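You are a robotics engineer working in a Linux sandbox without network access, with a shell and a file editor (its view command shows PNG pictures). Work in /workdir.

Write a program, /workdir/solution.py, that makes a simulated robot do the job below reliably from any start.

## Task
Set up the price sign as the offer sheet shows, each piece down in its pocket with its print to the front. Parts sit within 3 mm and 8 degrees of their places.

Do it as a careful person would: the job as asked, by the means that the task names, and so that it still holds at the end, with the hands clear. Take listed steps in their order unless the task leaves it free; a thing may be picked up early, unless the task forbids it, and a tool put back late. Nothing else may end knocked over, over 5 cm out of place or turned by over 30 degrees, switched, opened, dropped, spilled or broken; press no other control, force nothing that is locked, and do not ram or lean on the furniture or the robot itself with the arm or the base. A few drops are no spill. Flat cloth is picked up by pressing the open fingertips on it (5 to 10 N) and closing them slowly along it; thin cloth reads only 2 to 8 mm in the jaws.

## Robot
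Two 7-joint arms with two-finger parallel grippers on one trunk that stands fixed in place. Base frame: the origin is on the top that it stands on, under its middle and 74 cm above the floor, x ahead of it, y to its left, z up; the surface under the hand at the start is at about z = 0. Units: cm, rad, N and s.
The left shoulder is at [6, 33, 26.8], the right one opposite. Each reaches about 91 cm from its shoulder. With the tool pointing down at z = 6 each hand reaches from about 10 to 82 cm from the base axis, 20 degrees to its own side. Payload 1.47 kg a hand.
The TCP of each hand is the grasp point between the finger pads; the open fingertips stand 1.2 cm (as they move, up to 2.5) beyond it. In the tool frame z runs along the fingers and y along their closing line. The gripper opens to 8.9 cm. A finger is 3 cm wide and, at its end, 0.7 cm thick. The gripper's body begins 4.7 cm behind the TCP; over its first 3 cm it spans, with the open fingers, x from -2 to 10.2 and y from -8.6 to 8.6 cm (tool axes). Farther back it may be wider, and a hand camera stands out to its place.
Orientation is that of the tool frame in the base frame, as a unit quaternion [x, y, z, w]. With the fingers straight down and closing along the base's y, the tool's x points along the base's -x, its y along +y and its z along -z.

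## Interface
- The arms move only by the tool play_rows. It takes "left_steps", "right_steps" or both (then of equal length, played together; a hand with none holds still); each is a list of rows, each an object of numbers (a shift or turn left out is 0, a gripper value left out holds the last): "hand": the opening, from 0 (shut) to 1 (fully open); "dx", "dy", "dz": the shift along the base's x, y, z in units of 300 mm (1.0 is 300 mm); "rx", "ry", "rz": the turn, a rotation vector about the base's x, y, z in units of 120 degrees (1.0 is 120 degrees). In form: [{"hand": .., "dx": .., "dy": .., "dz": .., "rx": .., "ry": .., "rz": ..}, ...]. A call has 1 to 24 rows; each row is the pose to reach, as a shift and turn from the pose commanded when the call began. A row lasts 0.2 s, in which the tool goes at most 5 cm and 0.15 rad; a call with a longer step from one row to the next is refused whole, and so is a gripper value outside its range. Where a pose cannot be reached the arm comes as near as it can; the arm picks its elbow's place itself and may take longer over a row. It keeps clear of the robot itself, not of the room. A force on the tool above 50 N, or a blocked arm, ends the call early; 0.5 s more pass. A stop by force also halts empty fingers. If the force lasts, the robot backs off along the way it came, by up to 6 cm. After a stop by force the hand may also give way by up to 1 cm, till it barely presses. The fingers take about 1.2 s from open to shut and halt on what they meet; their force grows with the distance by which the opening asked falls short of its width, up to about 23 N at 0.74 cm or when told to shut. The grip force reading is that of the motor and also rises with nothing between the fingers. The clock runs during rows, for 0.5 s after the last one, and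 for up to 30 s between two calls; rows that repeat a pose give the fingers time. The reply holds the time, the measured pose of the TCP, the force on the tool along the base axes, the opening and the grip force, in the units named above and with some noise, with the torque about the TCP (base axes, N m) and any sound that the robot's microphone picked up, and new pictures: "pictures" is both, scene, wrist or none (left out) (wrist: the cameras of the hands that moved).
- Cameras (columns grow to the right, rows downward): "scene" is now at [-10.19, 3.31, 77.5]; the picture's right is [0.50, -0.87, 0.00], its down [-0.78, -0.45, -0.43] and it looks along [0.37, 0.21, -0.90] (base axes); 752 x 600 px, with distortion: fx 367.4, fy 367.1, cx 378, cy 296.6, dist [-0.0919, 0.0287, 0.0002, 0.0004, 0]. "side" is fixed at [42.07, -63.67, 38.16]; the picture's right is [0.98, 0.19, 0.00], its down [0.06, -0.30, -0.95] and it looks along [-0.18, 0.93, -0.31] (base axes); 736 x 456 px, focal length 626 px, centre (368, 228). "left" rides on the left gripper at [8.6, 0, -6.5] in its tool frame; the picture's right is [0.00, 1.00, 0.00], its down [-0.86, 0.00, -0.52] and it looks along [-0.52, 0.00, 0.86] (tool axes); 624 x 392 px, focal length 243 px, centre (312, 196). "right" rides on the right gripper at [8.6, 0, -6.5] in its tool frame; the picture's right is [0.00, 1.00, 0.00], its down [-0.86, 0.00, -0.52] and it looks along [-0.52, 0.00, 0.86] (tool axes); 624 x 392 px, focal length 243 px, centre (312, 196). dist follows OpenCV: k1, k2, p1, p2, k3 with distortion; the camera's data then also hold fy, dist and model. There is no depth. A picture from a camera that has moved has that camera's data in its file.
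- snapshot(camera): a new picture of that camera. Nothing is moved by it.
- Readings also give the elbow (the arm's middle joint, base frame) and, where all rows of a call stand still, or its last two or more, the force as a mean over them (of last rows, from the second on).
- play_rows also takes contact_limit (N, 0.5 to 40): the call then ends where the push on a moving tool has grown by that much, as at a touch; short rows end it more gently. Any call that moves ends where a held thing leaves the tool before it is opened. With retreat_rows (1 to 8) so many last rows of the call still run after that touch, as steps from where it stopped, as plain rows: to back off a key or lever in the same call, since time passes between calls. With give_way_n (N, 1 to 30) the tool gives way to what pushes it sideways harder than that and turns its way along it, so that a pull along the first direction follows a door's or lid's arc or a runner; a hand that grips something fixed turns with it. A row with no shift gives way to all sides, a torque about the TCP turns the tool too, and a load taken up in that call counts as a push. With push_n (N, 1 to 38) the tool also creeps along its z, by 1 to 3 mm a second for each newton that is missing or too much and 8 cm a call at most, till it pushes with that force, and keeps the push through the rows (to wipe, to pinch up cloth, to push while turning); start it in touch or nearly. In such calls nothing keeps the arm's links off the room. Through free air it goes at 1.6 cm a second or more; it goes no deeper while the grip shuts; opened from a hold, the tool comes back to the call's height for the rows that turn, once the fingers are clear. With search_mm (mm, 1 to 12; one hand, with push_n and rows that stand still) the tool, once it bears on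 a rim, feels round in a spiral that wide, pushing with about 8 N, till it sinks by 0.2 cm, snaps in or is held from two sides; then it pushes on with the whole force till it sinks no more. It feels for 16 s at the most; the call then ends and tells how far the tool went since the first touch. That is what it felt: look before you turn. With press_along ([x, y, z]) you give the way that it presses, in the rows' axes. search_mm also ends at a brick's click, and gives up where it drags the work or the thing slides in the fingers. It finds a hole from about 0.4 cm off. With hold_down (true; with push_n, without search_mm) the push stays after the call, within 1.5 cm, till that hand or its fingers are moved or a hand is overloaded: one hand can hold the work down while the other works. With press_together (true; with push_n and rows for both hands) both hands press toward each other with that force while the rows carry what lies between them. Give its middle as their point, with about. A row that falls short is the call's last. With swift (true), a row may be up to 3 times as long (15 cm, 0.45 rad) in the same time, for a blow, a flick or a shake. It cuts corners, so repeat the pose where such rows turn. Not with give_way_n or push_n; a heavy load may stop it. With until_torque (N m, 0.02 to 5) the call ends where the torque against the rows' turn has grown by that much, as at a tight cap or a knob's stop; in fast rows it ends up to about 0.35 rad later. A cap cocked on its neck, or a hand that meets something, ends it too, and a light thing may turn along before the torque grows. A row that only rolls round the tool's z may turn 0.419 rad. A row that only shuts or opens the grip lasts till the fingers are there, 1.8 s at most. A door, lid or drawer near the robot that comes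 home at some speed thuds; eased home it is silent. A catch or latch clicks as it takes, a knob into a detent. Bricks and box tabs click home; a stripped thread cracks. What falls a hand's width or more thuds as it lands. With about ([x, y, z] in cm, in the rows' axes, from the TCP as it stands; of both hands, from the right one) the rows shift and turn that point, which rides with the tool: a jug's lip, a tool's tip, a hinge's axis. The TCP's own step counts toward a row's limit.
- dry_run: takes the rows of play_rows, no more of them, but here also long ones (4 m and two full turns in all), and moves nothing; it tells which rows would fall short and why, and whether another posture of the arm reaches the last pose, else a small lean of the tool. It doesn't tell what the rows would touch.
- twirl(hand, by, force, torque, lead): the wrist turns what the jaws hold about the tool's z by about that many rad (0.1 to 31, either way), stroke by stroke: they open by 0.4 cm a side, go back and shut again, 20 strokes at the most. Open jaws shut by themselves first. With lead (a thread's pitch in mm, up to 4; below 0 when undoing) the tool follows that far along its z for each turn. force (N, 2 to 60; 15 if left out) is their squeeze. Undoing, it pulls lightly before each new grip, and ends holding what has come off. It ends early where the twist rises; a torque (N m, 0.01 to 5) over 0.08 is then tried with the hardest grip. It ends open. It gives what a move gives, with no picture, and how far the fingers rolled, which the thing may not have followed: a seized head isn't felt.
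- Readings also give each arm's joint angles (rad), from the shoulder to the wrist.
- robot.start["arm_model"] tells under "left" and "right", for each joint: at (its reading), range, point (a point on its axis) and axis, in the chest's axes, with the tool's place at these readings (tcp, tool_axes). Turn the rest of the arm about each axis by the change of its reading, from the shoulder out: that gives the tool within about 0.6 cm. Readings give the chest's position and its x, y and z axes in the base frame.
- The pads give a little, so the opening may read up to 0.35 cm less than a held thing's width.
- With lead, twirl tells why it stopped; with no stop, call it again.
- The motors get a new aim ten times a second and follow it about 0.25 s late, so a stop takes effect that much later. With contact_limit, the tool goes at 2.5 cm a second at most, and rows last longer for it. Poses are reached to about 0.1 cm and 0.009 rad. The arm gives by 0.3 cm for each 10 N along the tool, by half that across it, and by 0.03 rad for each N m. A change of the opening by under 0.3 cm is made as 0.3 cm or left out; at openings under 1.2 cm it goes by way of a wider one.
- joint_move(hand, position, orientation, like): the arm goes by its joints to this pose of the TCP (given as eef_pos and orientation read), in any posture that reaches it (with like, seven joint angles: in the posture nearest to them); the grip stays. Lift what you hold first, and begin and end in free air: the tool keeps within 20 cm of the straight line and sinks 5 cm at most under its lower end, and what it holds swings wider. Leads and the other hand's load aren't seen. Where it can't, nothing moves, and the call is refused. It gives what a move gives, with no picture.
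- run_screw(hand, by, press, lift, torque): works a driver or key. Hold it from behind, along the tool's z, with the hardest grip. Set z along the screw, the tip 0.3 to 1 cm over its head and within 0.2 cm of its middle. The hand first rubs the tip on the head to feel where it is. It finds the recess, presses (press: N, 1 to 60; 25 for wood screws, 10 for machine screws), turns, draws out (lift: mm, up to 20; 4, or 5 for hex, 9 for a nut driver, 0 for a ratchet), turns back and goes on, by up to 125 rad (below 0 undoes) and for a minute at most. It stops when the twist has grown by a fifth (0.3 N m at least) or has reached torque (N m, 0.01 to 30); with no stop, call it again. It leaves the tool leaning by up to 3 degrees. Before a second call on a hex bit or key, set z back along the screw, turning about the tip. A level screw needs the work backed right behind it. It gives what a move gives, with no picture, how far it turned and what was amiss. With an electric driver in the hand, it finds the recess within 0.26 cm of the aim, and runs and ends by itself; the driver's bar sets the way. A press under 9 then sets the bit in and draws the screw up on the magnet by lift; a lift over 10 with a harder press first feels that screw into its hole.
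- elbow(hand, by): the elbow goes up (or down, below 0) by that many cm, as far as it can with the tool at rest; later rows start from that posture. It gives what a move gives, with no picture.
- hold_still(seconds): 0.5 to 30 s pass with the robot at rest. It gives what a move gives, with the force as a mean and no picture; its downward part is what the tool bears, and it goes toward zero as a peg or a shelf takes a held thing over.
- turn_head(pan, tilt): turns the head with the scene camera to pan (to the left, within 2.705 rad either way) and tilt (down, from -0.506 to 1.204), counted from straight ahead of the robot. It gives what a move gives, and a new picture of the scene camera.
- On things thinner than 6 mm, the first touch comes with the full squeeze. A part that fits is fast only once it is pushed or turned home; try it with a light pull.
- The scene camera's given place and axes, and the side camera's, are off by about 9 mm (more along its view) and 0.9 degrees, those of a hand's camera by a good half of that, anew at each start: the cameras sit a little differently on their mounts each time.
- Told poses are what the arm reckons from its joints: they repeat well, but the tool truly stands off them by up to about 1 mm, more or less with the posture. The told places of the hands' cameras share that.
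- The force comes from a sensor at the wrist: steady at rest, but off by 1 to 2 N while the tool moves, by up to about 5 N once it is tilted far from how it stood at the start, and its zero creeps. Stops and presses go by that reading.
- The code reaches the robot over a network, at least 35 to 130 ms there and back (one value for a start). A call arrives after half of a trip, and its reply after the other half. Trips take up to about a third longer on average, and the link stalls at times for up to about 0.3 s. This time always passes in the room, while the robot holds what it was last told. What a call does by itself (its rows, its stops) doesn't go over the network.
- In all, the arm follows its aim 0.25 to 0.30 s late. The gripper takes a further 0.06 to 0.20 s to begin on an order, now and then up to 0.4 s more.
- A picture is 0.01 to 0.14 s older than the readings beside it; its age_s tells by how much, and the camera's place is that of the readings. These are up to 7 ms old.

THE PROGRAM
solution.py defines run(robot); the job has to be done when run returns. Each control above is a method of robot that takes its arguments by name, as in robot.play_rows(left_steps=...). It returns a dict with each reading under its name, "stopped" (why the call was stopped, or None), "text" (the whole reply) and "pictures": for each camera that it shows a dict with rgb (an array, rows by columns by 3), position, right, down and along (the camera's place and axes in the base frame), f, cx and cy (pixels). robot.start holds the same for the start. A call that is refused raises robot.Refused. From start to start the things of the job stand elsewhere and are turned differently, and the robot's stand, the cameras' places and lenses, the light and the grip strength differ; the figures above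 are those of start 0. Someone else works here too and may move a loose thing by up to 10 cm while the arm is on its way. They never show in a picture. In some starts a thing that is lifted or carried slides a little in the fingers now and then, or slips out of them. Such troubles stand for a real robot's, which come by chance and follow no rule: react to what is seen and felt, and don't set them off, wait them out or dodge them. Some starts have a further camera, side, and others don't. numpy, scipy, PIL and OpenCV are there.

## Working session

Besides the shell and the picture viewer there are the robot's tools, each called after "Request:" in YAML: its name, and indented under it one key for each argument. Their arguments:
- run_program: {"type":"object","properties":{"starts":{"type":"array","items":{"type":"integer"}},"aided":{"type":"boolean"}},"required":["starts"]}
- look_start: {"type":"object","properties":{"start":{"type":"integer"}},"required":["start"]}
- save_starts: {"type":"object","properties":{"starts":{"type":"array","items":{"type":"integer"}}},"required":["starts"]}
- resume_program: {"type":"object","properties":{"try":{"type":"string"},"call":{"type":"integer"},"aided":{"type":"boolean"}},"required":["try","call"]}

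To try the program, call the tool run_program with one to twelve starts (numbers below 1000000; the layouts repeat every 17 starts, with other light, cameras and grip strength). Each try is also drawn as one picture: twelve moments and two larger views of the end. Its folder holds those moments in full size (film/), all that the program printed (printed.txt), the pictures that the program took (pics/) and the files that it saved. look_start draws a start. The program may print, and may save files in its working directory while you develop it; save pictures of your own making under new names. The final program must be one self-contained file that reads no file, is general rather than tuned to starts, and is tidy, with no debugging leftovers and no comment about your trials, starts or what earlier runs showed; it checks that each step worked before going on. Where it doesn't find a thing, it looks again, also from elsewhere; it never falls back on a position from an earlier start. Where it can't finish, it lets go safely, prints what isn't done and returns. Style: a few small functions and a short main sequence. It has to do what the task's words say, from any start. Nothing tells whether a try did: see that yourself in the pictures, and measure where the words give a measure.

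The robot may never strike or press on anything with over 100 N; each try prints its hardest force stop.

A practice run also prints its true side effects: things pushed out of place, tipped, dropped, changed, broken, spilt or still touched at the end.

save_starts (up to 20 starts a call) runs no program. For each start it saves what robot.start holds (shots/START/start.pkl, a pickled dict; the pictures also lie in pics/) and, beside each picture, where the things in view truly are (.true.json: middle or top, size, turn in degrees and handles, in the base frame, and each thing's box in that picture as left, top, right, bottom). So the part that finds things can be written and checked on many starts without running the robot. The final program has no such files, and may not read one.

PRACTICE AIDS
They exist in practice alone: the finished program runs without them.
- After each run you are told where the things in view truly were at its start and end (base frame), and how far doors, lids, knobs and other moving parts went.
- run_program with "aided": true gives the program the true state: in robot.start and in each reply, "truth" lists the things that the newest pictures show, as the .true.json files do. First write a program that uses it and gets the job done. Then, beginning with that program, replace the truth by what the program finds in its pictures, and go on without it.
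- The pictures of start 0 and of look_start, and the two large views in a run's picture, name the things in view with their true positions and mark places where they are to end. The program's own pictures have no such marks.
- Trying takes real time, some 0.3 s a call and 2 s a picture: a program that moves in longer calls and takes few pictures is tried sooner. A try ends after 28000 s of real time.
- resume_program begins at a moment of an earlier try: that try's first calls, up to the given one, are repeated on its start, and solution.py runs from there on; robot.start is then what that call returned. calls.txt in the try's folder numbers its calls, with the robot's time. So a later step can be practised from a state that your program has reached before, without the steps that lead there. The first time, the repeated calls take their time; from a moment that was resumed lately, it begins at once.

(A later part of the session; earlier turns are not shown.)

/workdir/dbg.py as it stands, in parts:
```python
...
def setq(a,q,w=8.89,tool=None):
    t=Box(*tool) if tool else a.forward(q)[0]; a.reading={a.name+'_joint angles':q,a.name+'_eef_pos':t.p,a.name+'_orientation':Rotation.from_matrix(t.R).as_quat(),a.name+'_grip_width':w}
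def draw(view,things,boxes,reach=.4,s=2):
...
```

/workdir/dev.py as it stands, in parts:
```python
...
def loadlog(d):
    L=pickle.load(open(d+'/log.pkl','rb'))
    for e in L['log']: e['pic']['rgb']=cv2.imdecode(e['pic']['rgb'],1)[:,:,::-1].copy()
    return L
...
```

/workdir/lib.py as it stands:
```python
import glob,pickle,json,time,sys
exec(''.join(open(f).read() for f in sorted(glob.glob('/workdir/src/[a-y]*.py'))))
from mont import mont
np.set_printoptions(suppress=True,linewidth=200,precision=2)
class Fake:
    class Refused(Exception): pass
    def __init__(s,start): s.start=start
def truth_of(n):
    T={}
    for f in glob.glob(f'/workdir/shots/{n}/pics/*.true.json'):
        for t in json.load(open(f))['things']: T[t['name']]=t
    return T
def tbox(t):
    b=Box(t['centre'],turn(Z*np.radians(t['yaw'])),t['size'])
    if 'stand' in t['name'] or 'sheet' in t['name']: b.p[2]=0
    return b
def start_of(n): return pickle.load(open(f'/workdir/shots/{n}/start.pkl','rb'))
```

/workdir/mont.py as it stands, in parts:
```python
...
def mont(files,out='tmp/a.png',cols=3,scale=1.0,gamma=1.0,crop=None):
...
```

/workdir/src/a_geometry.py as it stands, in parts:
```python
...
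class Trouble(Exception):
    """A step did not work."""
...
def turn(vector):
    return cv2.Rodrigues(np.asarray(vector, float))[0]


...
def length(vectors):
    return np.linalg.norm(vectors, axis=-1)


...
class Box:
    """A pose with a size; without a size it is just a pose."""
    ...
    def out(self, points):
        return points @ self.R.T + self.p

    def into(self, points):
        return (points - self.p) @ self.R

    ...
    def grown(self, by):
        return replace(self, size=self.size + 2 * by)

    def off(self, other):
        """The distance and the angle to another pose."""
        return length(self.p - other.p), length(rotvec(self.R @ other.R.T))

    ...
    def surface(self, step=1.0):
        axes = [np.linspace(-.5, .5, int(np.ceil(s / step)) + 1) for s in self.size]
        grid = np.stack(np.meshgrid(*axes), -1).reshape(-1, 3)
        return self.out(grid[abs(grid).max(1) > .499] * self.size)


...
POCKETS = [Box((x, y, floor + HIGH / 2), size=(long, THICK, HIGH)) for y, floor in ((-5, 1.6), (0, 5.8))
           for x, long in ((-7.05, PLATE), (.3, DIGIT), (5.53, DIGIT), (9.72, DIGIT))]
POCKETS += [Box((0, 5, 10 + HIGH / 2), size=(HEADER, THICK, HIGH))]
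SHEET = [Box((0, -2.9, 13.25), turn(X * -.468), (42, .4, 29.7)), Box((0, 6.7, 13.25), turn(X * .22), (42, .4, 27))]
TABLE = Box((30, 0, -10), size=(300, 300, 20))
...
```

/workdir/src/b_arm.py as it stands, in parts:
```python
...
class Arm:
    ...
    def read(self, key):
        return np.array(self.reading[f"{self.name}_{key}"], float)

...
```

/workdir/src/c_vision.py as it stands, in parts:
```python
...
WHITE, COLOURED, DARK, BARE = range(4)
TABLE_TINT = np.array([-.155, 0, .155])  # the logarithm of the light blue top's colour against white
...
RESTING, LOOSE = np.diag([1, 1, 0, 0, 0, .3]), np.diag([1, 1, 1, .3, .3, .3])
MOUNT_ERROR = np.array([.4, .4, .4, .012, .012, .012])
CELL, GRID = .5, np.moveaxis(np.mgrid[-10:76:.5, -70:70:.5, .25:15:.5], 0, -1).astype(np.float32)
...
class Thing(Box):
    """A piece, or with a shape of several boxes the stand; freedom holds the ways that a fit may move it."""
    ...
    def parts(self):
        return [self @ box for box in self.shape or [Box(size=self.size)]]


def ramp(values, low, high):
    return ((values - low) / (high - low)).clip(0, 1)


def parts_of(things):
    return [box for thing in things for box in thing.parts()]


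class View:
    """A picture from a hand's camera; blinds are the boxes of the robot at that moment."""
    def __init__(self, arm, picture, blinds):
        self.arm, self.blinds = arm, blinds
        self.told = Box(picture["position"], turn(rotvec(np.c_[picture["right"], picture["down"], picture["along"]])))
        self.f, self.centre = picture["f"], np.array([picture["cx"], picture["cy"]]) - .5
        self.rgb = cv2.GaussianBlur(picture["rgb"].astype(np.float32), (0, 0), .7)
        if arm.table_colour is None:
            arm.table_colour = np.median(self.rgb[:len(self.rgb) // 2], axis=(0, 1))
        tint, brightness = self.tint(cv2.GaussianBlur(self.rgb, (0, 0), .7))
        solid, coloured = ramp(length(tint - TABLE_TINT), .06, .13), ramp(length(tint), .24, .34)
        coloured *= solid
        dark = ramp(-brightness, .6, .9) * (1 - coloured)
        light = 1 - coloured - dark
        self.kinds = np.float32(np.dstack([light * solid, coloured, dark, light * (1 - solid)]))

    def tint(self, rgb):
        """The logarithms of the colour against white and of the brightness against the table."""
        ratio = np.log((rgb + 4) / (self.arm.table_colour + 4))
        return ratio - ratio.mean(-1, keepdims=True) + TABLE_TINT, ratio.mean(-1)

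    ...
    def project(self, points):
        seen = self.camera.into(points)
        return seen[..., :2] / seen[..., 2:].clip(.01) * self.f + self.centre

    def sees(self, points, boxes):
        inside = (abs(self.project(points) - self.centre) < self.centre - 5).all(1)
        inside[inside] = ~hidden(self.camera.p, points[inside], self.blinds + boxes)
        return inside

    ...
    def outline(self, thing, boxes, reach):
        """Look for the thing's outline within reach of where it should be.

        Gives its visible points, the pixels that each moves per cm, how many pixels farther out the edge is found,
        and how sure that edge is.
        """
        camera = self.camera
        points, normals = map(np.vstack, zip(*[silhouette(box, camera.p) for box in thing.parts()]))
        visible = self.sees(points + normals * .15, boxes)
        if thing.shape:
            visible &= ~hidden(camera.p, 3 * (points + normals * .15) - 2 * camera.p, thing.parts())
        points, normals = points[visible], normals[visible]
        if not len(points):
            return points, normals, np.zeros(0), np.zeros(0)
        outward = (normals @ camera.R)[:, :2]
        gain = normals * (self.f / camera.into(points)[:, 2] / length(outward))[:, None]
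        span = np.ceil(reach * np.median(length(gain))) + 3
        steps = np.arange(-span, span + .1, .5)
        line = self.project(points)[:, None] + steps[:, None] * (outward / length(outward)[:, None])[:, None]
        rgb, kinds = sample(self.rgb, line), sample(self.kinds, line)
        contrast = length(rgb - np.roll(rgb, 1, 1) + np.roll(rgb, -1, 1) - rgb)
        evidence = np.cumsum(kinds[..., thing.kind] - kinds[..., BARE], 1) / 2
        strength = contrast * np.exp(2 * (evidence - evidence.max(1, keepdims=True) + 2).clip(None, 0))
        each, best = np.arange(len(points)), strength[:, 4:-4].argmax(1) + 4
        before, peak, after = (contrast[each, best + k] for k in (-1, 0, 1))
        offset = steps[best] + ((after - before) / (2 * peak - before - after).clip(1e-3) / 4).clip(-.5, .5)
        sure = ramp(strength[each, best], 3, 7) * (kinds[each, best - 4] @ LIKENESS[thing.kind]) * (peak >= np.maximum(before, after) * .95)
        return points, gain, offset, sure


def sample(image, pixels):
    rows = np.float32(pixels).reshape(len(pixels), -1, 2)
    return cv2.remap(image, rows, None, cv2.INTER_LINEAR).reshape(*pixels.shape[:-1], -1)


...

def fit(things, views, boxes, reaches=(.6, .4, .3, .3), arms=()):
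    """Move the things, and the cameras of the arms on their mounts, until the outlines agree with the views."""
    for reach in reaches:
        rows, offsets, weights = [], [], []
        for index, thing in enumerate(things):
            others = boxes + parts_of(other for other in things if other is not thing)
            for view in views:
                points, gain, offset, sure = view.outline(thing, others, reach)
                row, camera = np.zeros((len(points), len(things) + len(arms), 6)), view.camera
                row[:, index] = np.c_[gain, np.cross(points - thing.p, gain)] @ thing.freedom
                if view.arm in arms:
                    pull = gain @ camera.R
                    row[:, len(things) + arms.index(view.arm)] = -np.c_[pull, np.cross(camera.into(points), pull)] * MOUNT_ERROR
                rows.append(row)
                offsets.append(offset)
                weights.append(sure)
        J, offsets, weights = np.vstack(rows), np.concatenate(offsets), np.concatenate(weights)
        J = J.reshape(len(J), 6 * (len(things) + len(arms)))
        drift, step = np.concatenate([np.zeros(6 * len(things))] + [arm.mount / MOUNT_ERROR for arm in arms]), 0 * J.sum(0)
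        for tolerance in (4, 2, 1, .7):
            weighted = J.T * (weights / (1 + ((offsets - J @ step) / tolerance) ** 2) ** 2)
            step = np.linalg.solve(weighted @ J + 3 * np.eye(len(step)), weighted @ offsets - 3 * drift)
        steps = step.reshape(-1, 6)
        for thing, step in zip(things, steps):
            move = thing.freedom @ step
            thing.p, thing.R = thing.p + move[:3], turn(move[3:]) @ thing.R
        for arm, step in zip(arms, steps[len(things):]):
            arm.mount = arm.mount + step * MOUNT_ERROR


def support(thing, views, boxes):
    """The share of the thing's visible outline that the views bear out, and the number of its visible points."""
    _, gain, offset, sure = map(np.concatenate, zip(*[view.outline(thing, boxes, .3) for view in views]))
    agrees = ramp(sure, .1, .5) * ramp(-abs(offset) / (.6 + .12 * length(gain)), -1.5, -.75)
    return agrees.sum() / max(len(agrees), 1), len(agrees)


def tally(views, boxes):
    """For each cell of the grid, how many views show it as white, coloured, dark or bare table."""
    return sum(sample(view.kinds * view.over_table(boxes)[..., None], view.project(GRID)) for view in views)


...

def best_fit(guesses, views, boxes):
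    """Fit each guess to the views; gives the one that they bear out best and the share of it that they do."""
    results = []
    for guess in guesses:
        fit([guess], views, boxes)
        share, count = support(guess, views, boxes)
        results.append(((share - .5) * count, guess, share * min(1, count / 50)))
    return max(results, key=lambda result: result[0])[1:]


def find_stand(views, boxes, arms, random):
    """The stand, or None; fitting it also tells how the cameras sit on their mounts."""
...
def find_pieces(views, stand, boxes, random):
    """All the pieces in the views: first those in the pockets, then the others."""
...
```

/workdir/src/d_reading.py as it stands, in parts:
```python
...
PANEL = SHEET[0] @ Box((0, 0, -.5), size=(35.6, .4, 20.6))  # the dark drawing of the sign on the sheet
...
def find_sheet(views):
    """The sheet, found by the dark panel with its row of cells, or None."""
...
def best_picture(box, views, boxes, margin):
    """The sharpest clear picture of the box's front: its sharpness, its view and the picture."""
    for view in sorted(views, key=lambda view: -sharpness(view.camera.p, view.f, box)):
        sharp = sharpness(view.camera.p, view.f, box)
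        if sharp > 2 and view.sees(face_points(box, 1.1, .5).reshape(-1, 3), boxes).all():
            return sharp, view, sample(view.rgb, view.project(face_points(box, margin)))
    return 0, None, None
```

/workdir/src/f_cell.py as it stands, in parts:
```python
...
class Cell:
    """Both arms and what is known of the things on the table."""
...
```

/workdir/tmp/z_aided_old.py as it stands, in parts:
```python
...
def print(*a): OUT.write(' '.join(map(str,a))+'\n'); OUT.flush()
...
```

Request:
run_program:
  starts: [0,5,8]
  aided: true

```text
start 0: the program ran to its end; ended at 133 s after 110 calls; force stops 0; side effects: none; picture: runs/008_start0/film.png
truly, at the start (base frame, cm): offer header middle [18.6, 42.0, 2.4], turned 94.0 degrees; cola plate middle [47.3, 23.1, 2.4], turned 102.0 degrees; number two block middle [15.6, 12.3, 2.4], turned 52.0 degrees; number eight block middle [29.9, -9.4, 2.4], turned 95.0 degrees; number zero block middle [44.9, 12.5, 2.4], turned 98.0 degrees; juice plate middle [46.1, 41.6, 2.4], turned 105.0 degrees; number four block middle [52.5, 9.0, 2.4], turned 150.0 degrees; number seven block middle [32.0, 3.6, 2.4], turned 71.0 degrees; number five block middle [10.9, -14.0, 2.4], turned -97.0 degrees; water plate middle [32.5, 41.5, 2.4], turned -85.0 degrees; tea plate middle [23.2, 55.5, 2.4], turned -83.0 degrees; price sign stand middle [32.0, 20.3, 5.5], turned -90.0 degrees; number three block middle [23.0, -7.0, 2.4], turned -90.0 degrees; number one block middle [31.2, -14.5, 2.4], turned -93.0 degrees; offer sheet middle [67.8, 25.7, 13.3], turned -84.0 degrees
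truly, at the end (base frame, cm): offer header middle [18.6, 42.0, 2.4], turned 94.0 degrees; cola plate middle [47.3, 23.1, 2.4], turned 102.0 degrees; number two block middle [15.6, 12.3, 2.4], turned 52.0 degrees; number eight block middle [29.9, -9.4, 2.4], turned 95.0 degrees; number zero block middle [44.9, 12.5, 2.4], turned 98.0 degrees; juice plate middle [46.1, 41.6, 2.4], turned 105.0 degrees; number four block middle [52.5, 9.0, 2.4], turned 150.0 degrees; number seven block middle [32.0, 3.6, 2.4], turned 71.0 degrees; number five block middle [10.9, -14.0, 2.4], turned -97.0 degrees; tea plate middle [23.2, 55.5, 2.4], turned -83.0 degrees

start 5: the program ran to its end; ended at 94 s after 58 calls; force stops 0; side effects: none; picture: runs/008_start5/film.png
truly, at the start (base frame, cm): offer header middle [43.8, 32.5, 2.4], turned -178.0 degrees; cola plate middle [49.1, 23.8, 2.4], turned -60.0 degrees; number two block middle [20.2, -7.6, 2.4], turned -122.0 degrees; number eight block middle [14.3, -11.4, 2.4], turned 9.0 degrees; number zero block middle [40.4, -32.1, 2.4], turned -107.0 degrees; juice plate middle [37.9, 37.1, 2.4], turned 17.0 degrees; number four block middle [43.3, -5.5, 2.4], turned 81.0 degrees; number seven block middle [45.1, 2.4, 2.4], turned 106.0 degrees; number five block middle [15.4, -17.9, 2.4], turned 117.0 degrees; price sign stand middle [32.0, 5.3, 5.5], turned -90.0 degrees; water plate middle [32.5, 26.5, 2.4], turned -85.0 degrees; number one block middle [31.2, -29.5, 2.4], turned -93.0 degrees; offer sheet middle [65.6, 0.6, 13.3], turned -88.0 degrees; number three block middle [23.0, -22.0, 2.4], turned -90.0 degrees; tea plate middle [23.2, 40.5, 2.4], turned -83.0 degrees
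truly, at the end (base frame, cm): offer header middle [43.8, 32.5, 2.4], turned -178.0 degrees; cola plate middle [49.1, 23.8, 2.4], turned -60.0 degrees; number two block middle [20.2, -7.6, 2.4], turned -122.0 degrees; number eight block middle [14.3, -11.4, 2.4], turned 9.0 degrees; number zero block middle [40.4, -32.1, 2.4], turned -107.0 degrees; juice plate middle [37.9, 37.1, 2.4], turned 17.0 degrees; number four block middle [43.3, -5.5, 2.4], turned 81.0 degrees; number seven block middle [45.1, 2.4, 2.4], turned 106.0 degrees; number five block middle [15.4, -17.9, 2.4], turned 117.0 degrees; tea plate middle [23.2, 40.5, 2.4], turned -83.0 degrees

start 8: the program ran to its end; ended at 71 s after 48 calls; force stops 0; side effects: none; picture: runs/008_start8/film.png
truly, at the start (base frame, cm): offer header middle [50.3, 0.9, 2.4], turned 68.0 degrees; cola plate middle [39.4, 1.3, 2.4], turned 53.0 degrees; number two block middle [10.3, -56.6, 2.4], turned -63.0 degrees; number eight block middle [44.2, -30.8, 2.4], turned 118.0 degrees; number zero block middle [20.8, -17.9, 2.4], turned 57.0 degrees; juice plate middle [8.7, -12.9, 2.4], turned -143.0 degrees; number four block middle [49.8, -27.4, 2.4], turned -10.0 degrees; number seven block middle [41.1, -42.4, 2.4], turned 94.0 degrees; number five block middle [22.4, -36.3, 2.4], turned -4.0 degrees; water plate middle [32.5, 1.5, 2.4], turned -85.0 degrees; price sign stand middle [32.0, -19.7, 5.5], turned -90.0 degrees; number one block middle [31.2, -54.5, 2.4], turned -93.0 degrees; number three block middle [23.0, -47.0, 2.4], turned -90.0 degrees; offer sheet middle [67.9, -11.9, 13.3], turned -89.0 degrees; tea plate middle [23.2, 15.5, 2.4], turned -83.0 degrees
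truly, at the end (base frame, cm): offer header middle [50.3, 0.9, 2.4], turned 68.0 degrees; cola plate middle [39.4, 1.3, 2.4], turned 53.0 degrees; number two block middle [10.3, -56.6, 2.4], turned -63.0 degrees; number eight block middle [44.2, -30.8, 2.4], turned 118.0 degrees; number zero block middle [20.8, -17.9, 2.4], turned 57.0 degrees; juice plate middle [8.7, -12.9, 2.4], turned -143.0 degrees; number four block middle [49.8, -27.4, 2.4], turned -10.0 degrees; number seven block middle [41.1, -42.4, 2.4], turned 94.0 degrees; number five block middle [22.4, -36.3, 2.4], turned -4.0 degrees; number three block middle [23.0, -47.0, 2.4], turned -90.0 degrees; number one block middle [31.2, -54.5, 2.4], turned -93.0 degrees
```

```bash
cd /workdir && for s in 0 5 8; do echo == $s; cut -c1-190 runs/008_start$s/out.txt | awk '/REFUSED/{n++; if(n>5) next} {print} END{print n" refused"}'; done; cat >> dbg.py <<'E'
def newviews(d,tags=None):
    from dev import loadlog
    L=loadlog(d); r=Fake(L['start']); c=Cell(r); T={}; views=[]
    for t in L['start'].get('truth') or []: T[t['name']]=t
    for e in L['log']:
        if tags and e['tag'] not in tags: continue
        if e['tag'] in('look_round','look_at'):
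            for t in e['truth'] or []: T.setdefault(t['name'],t)
        a=c.arms[e['arm']=='right']; setq(a,e['q'],e['w'],e['tool'])
        v=View(a,e['pic'],[Box(*b) for b in e['blinds']]); v.e=e; views.append(v)
    return c,views,T,L
E
python3 - <<'E'
from dbg import *
c,views,T,L=newviews('runs/008_start8')
mont([np.uint8(v.e['pic']['rgb'][:,:,::-1]) for v in views[:20]],cols=4,scale=.62)
E
```

```text
== 0
views 14 41.1
look [ 31.2 -14.5   2.4] 2.7 True 7.4 right [ 1.52 -1.07  0.18  3.08 -0.58  1.22 -1.3 ] 45.4 0.1
look [ 10.9 -14.    2.4] 0 True 6.9 right [ 2.5  -0.65  0.17  2.82 -0.38  1.5  -0.67] 55.7 0.5
look [29.9 -9.4  2.4] 2.4 True 7.4 left [0.65 0.89 0.03 0.92 0.4  1.88 0.69] 65.0 0.2
look [52.5  9.   2.4] 3.2 True 7.1 left [ 0.02  0.34 -0.08  1.84  0.72  1.3   0.93] 67.1 0.1
look [47.3 23.1  2.4] 0 True 10.3 left [-0.01  0.45 -0.06  1.81  0.46  1.46  0.52] 68.6 0.1
   REFUSED joint_move [19.89 44.88 17.64] [-1.79 -1.26  0.12  3.1   0.73  1.65  1.03] it found no way there; nothing moved
   REFUSED joint_move [19.89 44.88 17.64] [-1.79 -1.26  0.12  3.1   0.73  1.65  1.03] it found no way there; nothing moved
   REFUSED joint_move [19.89 44.88 17.64] [-1.79 -1.26  0.12  3.1   0.73  1.65  1.03] it found no way there; nothing moved
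   REFUSED joint_move [19.89 44.88 17.64] [-1.79 -1.26  0.12  3.1   0.73  1.65  1.03] it found no way there; nothing moved
   REFUSED joint_move [19.89 44.88 17.64] [-1.79 -1.26  0.12  3.1   0.73  1.65  1.03] it found no way there; nothing moved
look [32.5 41.5  2.4] 2.3 True 6.0 left [-1.29 -0.8  -0.17  2.93  0.54  1.32  1.  ] 123.8 0.4
look [46.1 41.6  2.4] 0 True 6.4 left [-0.47  0.89  0.02  0.91  0.22  2.    0.36] 127.1 0.1
look [23.2 55.5  2.4] 2.2 True 7.4 left [-1.82 -0.68 -0.19  2.86  0.55  1.28  0.95] 130.3 0.1
30 refused
== 5
views 14 44.4
look [ 40.4 -32.1   2.4] 2.8 True 7.4 right [ 0.64 -0.68  0.43  2.94  2.52 -0.71  1.73] 48.4 0.1
look [ 23.  -22.    2.4] 0 True 6.4 left [ 1.31  0.    0.35  2.33 -1.    0.76 -1.26] 57.6 0.4
look [ 15.4 -17.9   2.4] 2.6 True 7.4 right [ 0.72  0.08 -0.01  2.13  0.12  1.62  0.14] 65.7 0.1
look [ 14.3 -11.4   2.4] 2.6 True 6.9 right [ 0.01 -0.8  -0.14  2.91  0.47  1.46  0.83] 67.7 0.1
look [43.3 -5.5  2.4] 0 True 11.4 right [ 0.37  0.52 -0.06  1.72  0.53  1.44  0.62] 70.2 0.1
look [45.1  2.4  2.4] 3.6 True 10.8 left [ 0.36  0.47 -0.04  1.81  0.67  1.29  0.78] 76.4 0.1
look [49.1 23.8  2.4] 3.5 True 7.2 left [ 0.4  -0.73  0.21  2.99 -0.8   0.52 -1.66] 80.2 0.1
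look [32.5 26.5  2.4] 2.4 True 6.7 left [ 1.29 -0.93  0.17  2.99 -0.53  1.36 -1.05] 82.3 0.1
look [43.8 32.5  2.4] 3.0 True 6.0 left [-0.31 -0.12 -0.12  2.26  0.41  1.22  0.96] 85.7 0.1
look [37.9 37.1  2.4] 2.1 True 9.7 left [ 0.01 -0.12  0.11  2.49 -0.38  1.07 -0.7 ] 88.6 0.1
look [23.2 40.5  2.4] 3.5 True 5.9 left [-1.77 -0.78 -0.15  2.88  0.37  1.56  0.67] 91.7 0.1
 refused
== 8
views 14 43.5
look [ 10.3 -56.6   2.4] 0 True 7.4 right [-1.89  0.01 -0.18  2.23  0.35  1.53  0.42] 45.2 0.1
look [ 41.1 -42.4   2.4] 2.4 True 7.4 right [-0.14  0.76  0.    1.13 -0.1   1.95 -0.14] 48.9 0.1
look [ 22.4 -36.3   2.4] 3.6 True 7.4 right [-1.01 -0.23 -0.09  2.48  0.29  1.53  0.38] 51.4 0.1
look [ 20.8 -17.9   2.4] 3.4 True 7.4 right [ 0.08 -0.1  -0.05  2.35  0.33  1.52  0.42] 53.6 0.1
look [  8.7 -12.9   2.4] 0 True 9.2 right [ 1.51 -0.38  0.07  2.71 -0.1   1.23 -0.22] 56.2 0.2
look [50.3  0.9  2.4] 0 True 7.4 right [ 0.29  0.5  -0.04  1.7   0.72  1.26  0.96] 59.4 0.2
look [32.5  1.5  2.4] 2.9 True 7.4 left [ 1.33 -0.39  0.22  2.68 -0.78  0.96 -1.11] 67.2 0.1
 refused
```

View /workdir/tmp/a.png

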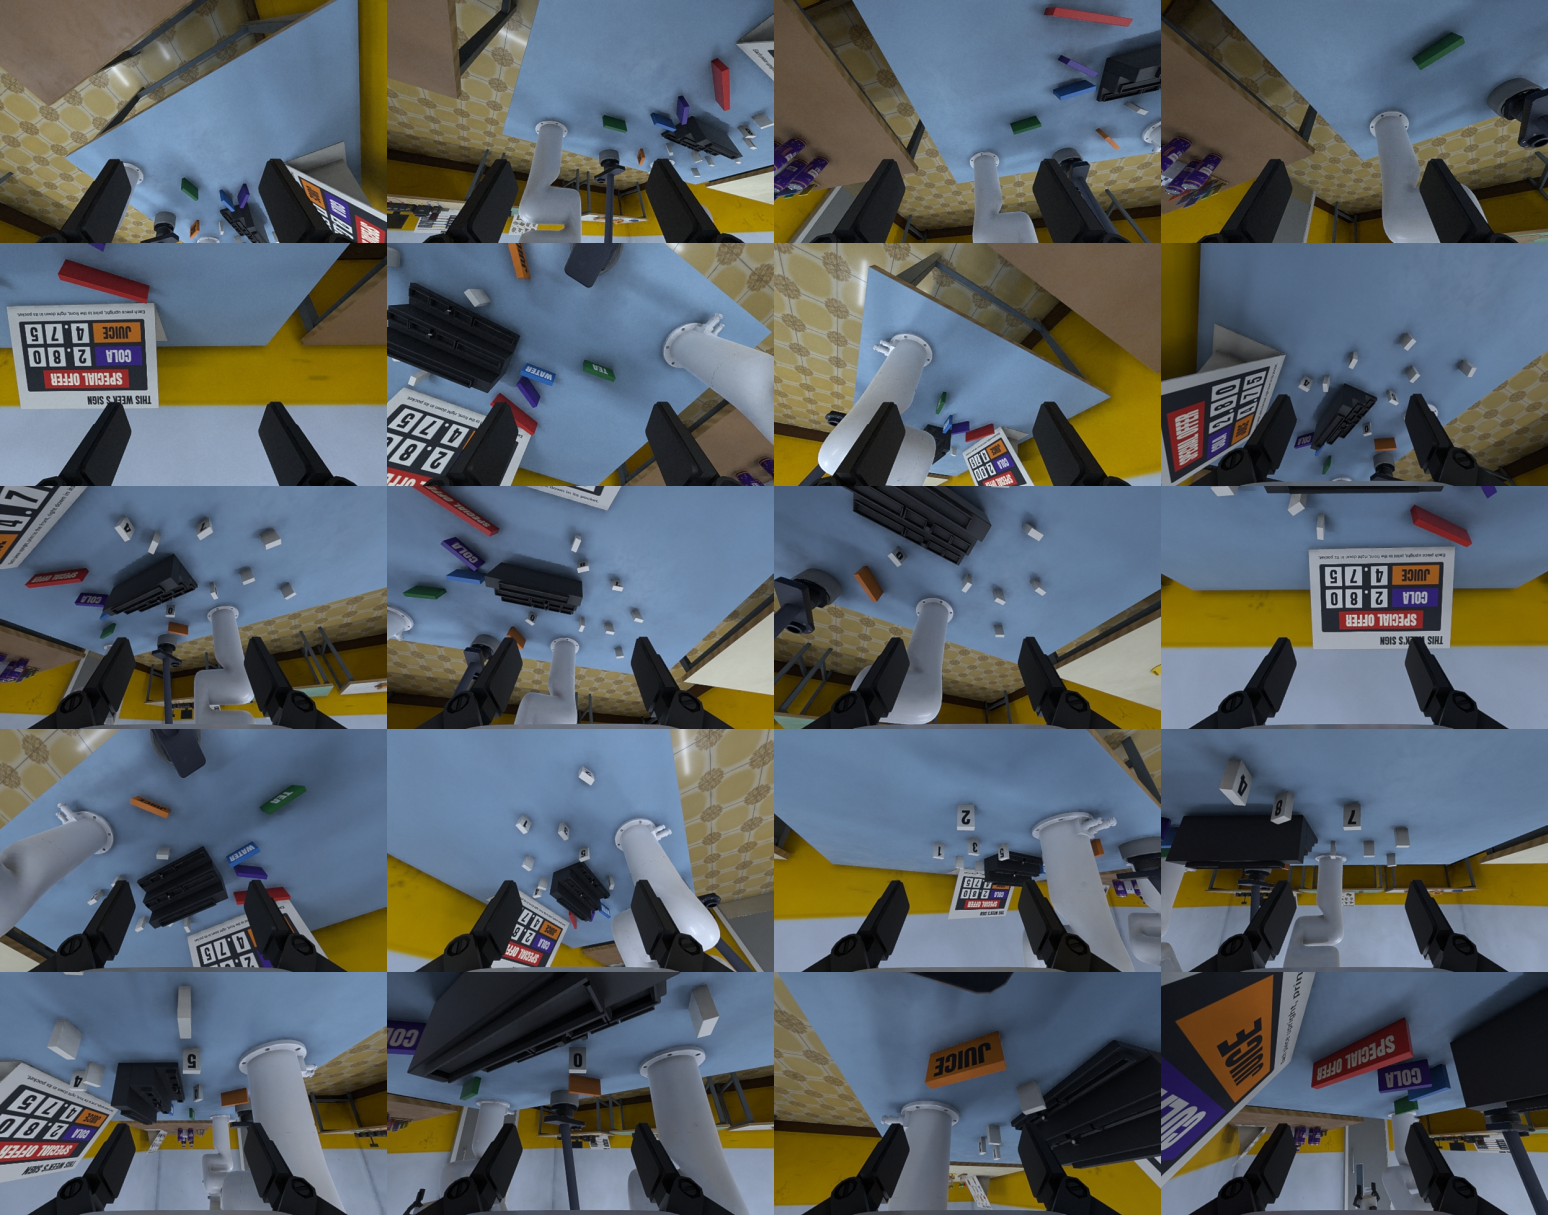

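```bash
cd /workdir && python3 - <<'E'
s=open('src/c_vision.py').read()
old=s[s.index("        if arm.table_colour is None:"):s.index("    def tint(self")]
new='''
    @functools.cached_property
    def kinds(self):
        """For each pixel, how far it counts as white, coloured, dark or bare table."""
        tint, brightness = self.tint(cv2.GaussianBlur(self.rgb, (0, 0), .7))
        solid = ramp(length(tint - TABLE_TINT), .06, .13)
        coloured = ramp(length(tint), .24, .34) * solid
        dark = ramp(-brightness, .6, .9) * (1 - coloured)
        light = 1 - coloured - dark
        return np.float32(np.dstack([light * solid, coloured, dark, light * (1 - solid)]))

'''
s=s.replace(old,new)
s=s.replace('''def tally(views''','''def table_colour(views):
    """The commonest colour that the views show over the middle of the table."""
    points = GRID[50:124:2, 60:220:2, 0].reshape(-1, 3)
    rgb = np.vstack([sample(view.rgb, view.project(points[view.sees(points, [])])) for view in views])
    tint = np.log((rgb + 4) / (rgb + 4).mean(1, keepdims=True))
    return np.median(rgb[length(tint - np.median(tint, 0)) < .08], 0)


def tally(views''')
s=s.replace('''    rows = np.float32(pixels).reshape(len(pixels), -1, 2)
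    return cv2.remap(image, rows, None, cv2.INTER_LINEAR).reshape(*pixels.shape[:-1], -1)
''','''    if not len(pixels):
        return np.zeros(pixels.shape[:-1] + image.shape[2:])
    rows = np.float32(pixels).reshape(len(pixels), -1, 2)
    return cv2.remap(image, rows, None, cv2.INTER_LINEAR).reshape(pixels.shape[:-1] + image.shape[2:])
''')
s=s.replace('''        if not len(points):
            return points, normals, np.zeros(0), np.zeros(0)
''','''        if not len(points):
            return points, normals, np.zeros(0), np.zeros(0)
''')
open('src/c_vision.py','w').write(s)
s=open('dbg.py').read()
s=s.replace("    return c,views,T,L\n","    for a in c.arms: a.table_colour=table_colour([v for v in views if v.arm is a][:7])\n    return c,views,T,L\n")
open('dbg.py','w').write(s)
E
python3 - <<'E'
from dbg import *
ims=[]
for n in(0,5,8):
    c,views,T,L=newviews(f'runs/008_start{n}'); print([a.table_colour for a in c.arms]); S=views[:14]
    for v in S:
        s=find_sheet([v])
        if s: print(n,S.index(v),s.p-tbox(T['offer sheet']).p,np.degrees(s.off(tbox(T['offer sheet']))[1]))
    s=find_sheet(S); sheet=s.parts(); stand=find_stand(S,sheet,c.arms,c.random); pieces=find_pieces(S,stand,sheet+c.posts,c.random); fit([stand]+pieces,views,sheet,(.4,.3,.3),c.arms)
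    fit([s],S,[],(1.5,1,.6,.4)); print('sheet',s.p-tbox(T['offer sheet']).p,np.degrees(s.off(tbox(T['offer sheet']))[1]),support(s,S,[]),len(pieces),stand.p-tbox(T['price sign stand']).p)
    sh,v,pic=best_picture(s@PANEL,S,[],-1); print(sh); ims.append(np.uint8(pic[:,:,::-1]))
ims2=[draw(S[i],[s],[],s=1) for i in(7,5,4)]
mont([cv2.resize(i,None,fx=1.6,fy=1.6) for i in ims]+ims2,cols=3,scale=.85)
E
```

```text
[array([ 94.253, 114.24 , 142.253], dtype=float32), array([102.209, 118.19 , 145.833], dtype=float32)]
0 4 [0.18  0.373 0.   ] 1.1720711191682711
sheet [0.414 0.242 0.   ] 0.610002300849784 (np.float64(0.4107547178684309), 1408) 13 [0.065 0.039 0.   ]
5.504340305527726
[array([ 99.725, 121.802, 151.294], dtype=float32), array([ 97.129, 127.347, 160.818], dtype=float32)]
5 4 [0.752 0.245 0.   ] 0.6120301072339267
5 11 [ 1.968  0.679 -0.   ] 0.47181797911049533
sheet [ 0.355 -0.069  0.   ] 0.18073361145530437 (np.float64(0.517253099695596), 1628) 13 [ 0.019 -0.04   0.   ]
4.727152594863015
[array([ 95.726, 121.387, 151.716], dtype=float32), array([ 81.421, 102.383, 130.769], dtype=float32)]
8 4 [ 1.82 -1.42  0.  ] 0.3364101519760573
8 11 [ 1.724 -0.011  0.   ] 0.26636944062206364
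8 12 [-9.438  2.203  0.   ] 29.485603008114406
sheet [0.524 0.01  0.   ] 0.23016172222069128 (np.float64(0.40059550774332975), 1481) 13 [ 0.08  -0.092  0.   ]
5.2697483207915035
```

View /workdir/tmp/a.png

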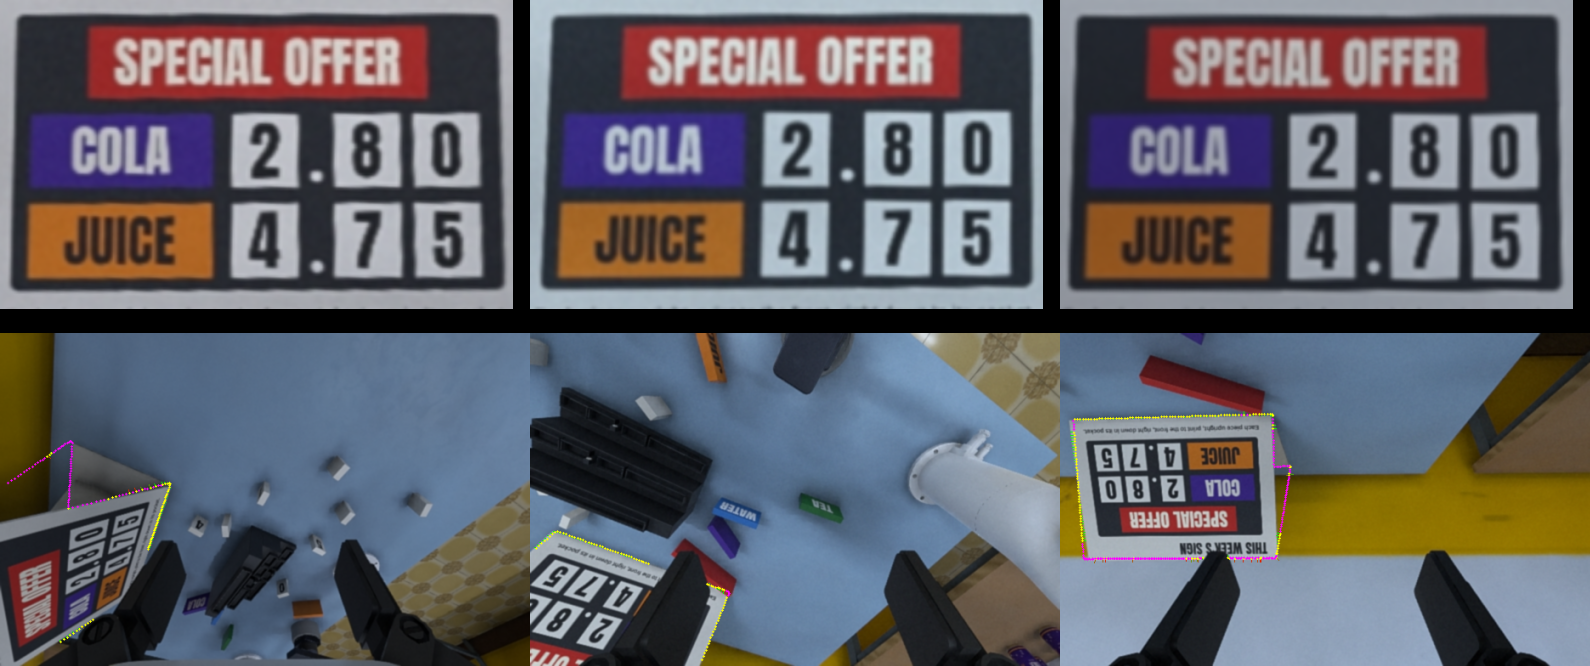

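```bash
cd /workdir && python3 - <<'E'
s=open('src/a_geometry.py').read()
s=s.replace("turn(X * .22), (42, .4, 27))]","turn(X * .22), (42, .4, 27)),\n         Box((0, 0, .2), size=(42, 19.3, .4))]")
open('src/a_geometry.py','w').write(s)
E
cat > src/d_reading.py <<'E'


# ---------------------------------------------------------------- reading the print

PANEL = SHEET[0] @ Box((0, 0, -.5), size=(35.6, .4, 20.6))  # the dark drawing of the sign on the sheet
SHARP = 4.0  # pixels per cm at which print can be read


def sheet_guesses(view):
    """Where the sheet stands, going by the lower corners of each dark four-sided patch with cells in it."""
    contours, tree = cv2.findContours(np.uint8(view.kinds[..., DARK] > .4), cv2.RETR_CCOMP, cv2.CHAIN_APPROX_SIMPLE)
    areas, camera = np.array([cv2.contourArea(contour) for contour in contours]), view.camera
    foot = PANEL.out(Z * -PANEL.size[2] / 2)
    for index in np.flatnonzero(areas > 4000):
        corners = cv2.approxPolyDP(cv2.convexHull(contours[index]), .15 * areas[index] ** .5, True)[:, 0]
        if len(corners) == 4 and (areas[tree[0, :, 3] == index] > areas[index] / 60).sum() > 3:
            rays = np.c_[(corners - view.centre) / view.f, np.ones(4)] @ camera.R.T
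            a, b = (camera.p + ray * (foot[2] - camera.p[2]) / ray[2] for ray in rays[np.argsort(rays[:, 2] / length(rays))[:2]])
            right = (b - a) * np.sign(np.cross(b - a, a - camera.p)[2])
            R = turn(Z * np.arctan2(right[1], right[0]))
            if abs(length(right) - PANEL.size[0]) < 5:
                yield Thing((a + b) / 2 - R @ foot, R, (42, 19.3, 26.5), shape=SHEET)


def find_sheet(views):
    guesses = [guess for view in views for guess in sheet_guesses(view)]
    sheet, share = best_fit(guesses, views, [], (2.5, 1.5, 1, .6, .4)) if guesses else (None, 0)
    if share < .15:
        raise Trouble("the offer sheet is not to be seen")
    return sheet


def face_points(box, margin, step=.1):
    """A grid over the box's front, from its top left."""
    wide, high = box.size[[0, 2]] / 2 - margin
    x, z = np.meshgrid(np.arange(-wide, wide + step / 2, step), np.arange(high, -high - step / 2, -step))
    return box.out(np.dstack([x, np.full_like(x, -box.size[1] / 2 - .03), z]))


def sharpness(eye, f, box):
    """The pixels per cm that the box's front has, seen from the eye, where it is most foreshortened."""
    return -f * box.into(eye)[1] / length(eye - box.p) ** 2


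def clear_views(box, views, boxes):
    """The views that show the middle of the box's front, each with its sharpness, the sharpest first."""
    points = face_points(box, min(box.size[0] / 5, 1.2), .4).reshape(-1, 3)
    ranked = sorted(((sharpness(view.camera.p, view.f, box), view) for view in views), key=lambda pair: -pair[0])
    return [(sharp, view) for sharp, view in ranked if sharp > 2 and view.sees(points, boxes).mean() > .88]


def read_print(picture):
    """The print in a picture of a face: its contrast, its shape cut to its extent, and its rise over the middle."""
    grey = np.float32(picture.mean(-1))
    low, ground, high = np.percentile(grey, (4, 50, 96))
    ink = cv2.morphologyEx(grey * (1 if high - ground > ground - low else -1), cv2.MORPH_TOPHAT, np.ones((11, 11)))
    labels, _ = ndimage.label(ink > np.percentile(ink[3:-3, 3:-3], 97) / 2)
    inked = (labels > 0) & ~np.isin(labels, np.r_[labels[0], labels[-1], labels[:, 0], labels[:, -1]])
    inked &= np.bincount(labels.ravel())[labels] > 40
    if not inked.any():
        return 0, None, 0
    x, y, wide, high = cv2.boundingRect(np.uint8(inked))
    pad = max(0, .6 * high - wide) / 2
    cut = np.float32([[(wide + 2 * pad + 2) / 32, 0, x - pad - 1.5], [0, (high + 2) / 32, y - 1.5]])
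    glyph = cv2.warpAffine(cv2.blur(ink, (wide // 24 + 1, 1)), cut, (33, 33), flags=cv2.INTER_LINEAR | cv2.WARP_INVERSE_MAP)
    glyph -= glyph.mean()
    return ink[inked].mean() / (ground + 10), glyph / np.linalg.norm(glyph), (len(ink) - high) / 2 - y


def read_sheet(sheet, stand, views, boxes):
    """What belongs in each pocket: a piece at its place there, with the colour and the print that the sheet shows."""
    for _, view in clear_views(sheet @ PANEL, views, boxes):
        picture = sample(view.rgb, view.project(face_points(sheet @ PANEL, -1.5)))
        value = picture.max(-1)
        labels, _ = ndimage.label(value > np.percentile(value, (10, 90)) @ (.68, .32))
        cells = [(rows, columns) for rows, columns in ndimage.find_objects(labels)
                 if 45 < rows.stop - rows.start < 70 and columns.stop - columns.start > 40]
        cells.sort(key=lambda cell: (-round(cell[0].start / 65 - .3), cell[1].start))
        cells = [picture[cell][4:-4, 4:-4] for cell in cells]
        if len(cells) == len(POCKETS) and all(read_print(cell)[0] for cell in cells):
            return [stand @ Thing(pocket.p, pocket.R, pocket.size, glyph=read_print(cell)[1],
                                  colour=view.tint(np.median(cell, (0, 1)))[0]) for pocket, cell in zip(POCKETS, cells)]
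    raise Trouble("the offer sheet cannot be read")


def read_face(face, views, boxes):
    """The sharpness of the best view of the face, and what read_print makes of it."""
    for sharp, view in clear_views(face, views, boxes)[:1]:
        points = face_points(face, .25)
        picture = sample(view.rgb, view.project(points))
        picture[~view.sees(points.reshape(-1, 3), boxes).reshape(points.shape[:2])] = np.median(picture, (0, 1))
        return sharp, *read_print(picture)
    return 0, 0, None, 0


def colour_of(piece, views, boxes):
    points = piece.grown(-.4).surface()
    return np.median(np.vstack([view.tint(sample(view.rgb, view.project(points[view.sees(points, boxes)])))[0] for view in views]), 0)


def mismatch(piece, wanted):
    """How unlike the piece is to the wanted one: under 0.3 if it is the same, about 0.5 if it may be."""
    likeness = .6 if piece.glyph is None or wanted.glyph is None else (piece.glyph * wanted.glyph).sum()
    return 1 - likeness + max(0, length(piece.colour - wanted.colour) - .3) + abs(piece.size[0] - wanted.size[0])
E
python3 - <<'E'
s=open('/workdir/src/c_vision.py').read()
s=s.replace('''def best_fit(guesses, views, boxes):''','''def best_fit(guesses, views, boxes, reaches=NEAR):''').replace("        fit([guess], views, boxes)\n","        fit([guess], views, boxes, reaches)\n").replace("reaches=(.6, .4, .3, .3), arms","reaches=NEAR, arms")
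s=s.replace("MOUNT_ERROR =","NEAR = (.6, .4, .3, .3)  # how far from the expected outline each round of a fit looks for edges\nMOUNT_ERROR =")
open('/workdir/src/c_vision.py','w').write(s)
E
cat > t13.py <<'E'
from dbg import *
ORDER=['juice plate','number four block','number seven block','number five block','cola plate','number two block','number eight block','number zero block','offer header']
for d in sys.argv[1:]:
    c,views,T,L=newviews(d); S=[v for v in views if v.e['tag']=='look_round'][:14]
    s=find_sheet(S); sheet=s.parts(); stand=find_stand(S,sheet,c.arms,c.random); pieces=find_pieces(S,stand,sheet+c.posts,c.random); fit([stand]+pieces,views,sheet,(.4,.3,.3),c.arms)
    W=read_sheet(s,stand,S,parts_of([stand]+pieces)); print(d,len(pieces),(s.p-tbox(T['offer sheet']).p).round(1),round(support(s,S,[])[0],2),(stand.p-tbox(T['price sign stand']).p).round(2))
    for p in pieces:
        k=min((k for k in T if T[k]['size'][2]==4.8),key=lambda k:length(T[k]['centre']-p.p)); t=tbox(T[k])
        if p.R[:,0]@t.R[:,0]<0: p.R=turn(Z*np.pi)@p.R
        B=sheet+parts_of(o for o in [stand]+pieces if o is not p); p.colour=colour_of(p,views,B)
        sh,con,p.glyph,rise=read_face(p,views,B); back=read_face(replace(p,R=turn(Z*np.pi)@p.R),views,B)
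        m=np.array([mismatch(p,w) for w in W]); own=m[ORDER.index(k)] if k in ORDER else np.nan
        if k in ORDER: m[ORDER.index(k)]=9
        print('  %-8s err %.2f sharp %.1f con %.2f rise %.1f own %.2f next %.2f %-6s back %.1f %.2f dcol %.2f'%(k.replace('number ','')[:8],length(p.p-t.p),sh,con,rise,own,m.min(),ORDER[m.argmin()].replace('number ','')[:6],back[0],back[1],length(p.colour-W[ORDER.index(k)].colour) if k in ORDER else np.nan))
E
export OMP_NUM_THREADS=1; timeout 300 python3 -u t13.py runs/008_start0 runs/008_start5 runs/008_start8
```

```text
runs/008_start0 13 [0.7 0.5 0. ] 0.49 [0.06 0.04 0.  ]
  offer he err 0.12 sharp 4.5 con 0.64 rise 5.0 own 0.23 next 9.00 offer  back 5.7 0.04 dcol 0.31
  juice pl err 0.07 sharp 6.5 con 0.58 rise 5.0 own 0.06 next 2.06 cola p back 4.8 0.03 dcol 0.20
  cola pla err 0.02 sharp 10.3 con 1.08 rise 4.5 own 0.12 next 2.18 juice  back 3.6 0.00 dcol 0.11
  water pl err 0.07 sharp 6.0 con 0.71 rise 5.0 own nan next 0.94 cola p back 5.5 0.04 dcol nan
  tea plat err 0.10 sharp 7.3 con 1.51 rise 5.0 own nan next 1.37 cola p back 5.3 0.05 dcol nan
  seven bl err 0.06 sharp 7.0 con 0.76 rise 4.5 own 0.03 next 0.36 two bl back 3.6 0.00 dcol 0.02
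  eight bl err 0.04 sharp 7.4 con 0.78 rise 4.0 own 0.03 next 0.12 zero b back 7.4 0.00 dcol 0.02
  three bl err 0.01 sharp 7.5 con 0.82 rise 4.5 own nan next 0.18 eight  back 2.6 0.02 dcol nan
  one bloc err 0.02 sharp 7.4 con 0.76 rise 4.5 own nan next 0.46 seven  back 7.2 0.00 dcol nan
  four blo err 0.03 sharp 8.3 con 0.73 rise 5.0 own 0.20 next 0.31 eight  back 3.7 0.02 dcol 0.03
  zero blo err 0.05 sharp 5.0 con 0.72 rise 5.0 own 0.08 next 0.11 eight  back 2.3 0.00 dcol 0.01
  five blo err 0.04 sharp 6.9 con 0.72 rise 4.5 own 0.04 next 0.18 eight  back 4.9 0.00 dcol 0.03
  two bloc err 0.07 sharp 4.9 con 0.70 rise 4.0 own 0.06 next 0.35 seven  back 0.0 0.00 dcol 0.05
runs/008_start5 13 [0. 0. 0.] 0.42 [ 0.02 -0.04  0.  ]
  offer he err 0.09 sharp 5.9 con 0.92 rise 5.5 own 0.43 next 9.00 offer  back 4.6 0.04 dcol 0.44
  juice pl err 0.08 sharp 9.5 con 0.59 rise 5.5 own 0.15 next 1.99 cola p back 4.5 0.04 dcol 0.22
  tea plat err 0.08 sharp 5.9 con 1.40 rise 5.0 own nan next 1.39 cola p back 5.9 0.03 dcol nan
  cola pla err 0.12 sharp 7.1 con 1.09 rise 5.0 own 0.06 next 2.12 juice  back 2.4 0.00 dcol 0.18
  water pl err 0.10 sharp 6.7 con 0.70 rise 4.5 own nan next 1.22 cola p back 2.8 0.00 dcol nan
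  eight bl err 0.08 sharp 6.9 con 0.77 rise 4.5 own 0.05 next 0.15 zero b back 2.1 0.00 dcol 0.03
  seven bl err 0.14 sharp 10.5 con 0.79 rise 5.5 own 0.05 next 0.37 two bl back 3.3 0.00 dcol 0.00
  three bl err 0.08 sharp 6.3 con 0.74 rise 4.5 own nan next 0.18 eight  back 6.4 0.00 dcol nan
  one bloc err 0.07 sharp 8.3 con 0.74 rise 5.5 own nan next 0.53 seven  back 3.0 0.00 dcol nan
  four blo err 0.07 sharp 11.6 con 0.72 rise 5.0 own 0.37 next 0.37 eight  back 4.1 0.03 dcol 0.01
  two bloc err 0.11 sharp 6.2 con 0.83 rise 4.5 own 0.05 next 0.40 seven  back 6.4 0.00 dcol 0.03
  five blo err 0.05 sharp 7.4 con 0.81 rise 5.5 own 0.05 next 0.17 eight  back 4.3 0.00 dcol 0.03
  zero blo err 0.11 sharp 7.4 con 0.78 rise 5.0 own 0.03 next 0.08 eight  back 2.9 0.00 dcol 0.03
runs/008_start8 13 [ 0.7 -0.1  0. ] 0.5 [ 0.08 -0.09  0.  ]
  offer he err 0.01 sharp 7.1 con 0.90 rise 5.5 own 0.37 next 9.00 offer  back 5.0 0.05 dcol 0.45
  juice pl err 0.05 sharp 8.6 con 0.63 rise 5.5 own 0.10 next 1.93 cola p back 5.0 0.00 dcol 0.32
  water pl err 0.04 sharp 7.6 con 0.71 rise 4.5 own nan next 1.08 cola p back 2.3 0.03 dcol nan
  cola pla err 0.10 sharp 7.6 con 1.02 rise 5.0 own 0.12 next 2.23 juice  back 2.6 0.00 dcol 0.09
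  tea plat err 0.06 sharp 6.4 con 1.46 rise 5.0 own nan next 1.41 cola p back 3.2 0.00 dcol nan
  three bl err 0.04 sharp 4.4 con 0.59 rise 4.5 own nan next 0.24 eight  back 5.0 0.01 dcol nan
  one bloc err 0.04 sharp 4.5 con 0.60 rise 4.5 own nan next 0.45 seven  back 5.2 0.00 dcol nan
  two bloc err 0.06 sharp 7.2 con 0.75 rise 4.5 own 0.03 next 0.29 seven  back 3.9 0.00 dcol 0.05
  five blo err 0.07 sharp 7.2 con 0.69 rise 5.0 own 0.07 next 0.23 eight  back 5.0 0.03 dcol 0.04
  four blo err 0.04 sharp 4.4 con 0.62 rise 5.0 own 0.38 next 0.41 eight  back 2.7 0.00 dcol 0.02
  eight bl err 0.02 sharp 3.9 con 0.62 rise 4.5 own 0.05 next 0.13 zero b back 5.1 0.00 dcol 0.02
  seven bl err 0.05 sharp 7.2 con 0.79 rise 5.0 own 0.07 next 0.43 two bl back 5.1 0.00 dcol 0.01
  zero blo err 0.06 sharp 7.2 con 0.82 rise 5.5 own 0.05 next 0.10 eight  back 7.8 0.00 dcol 0.07
```

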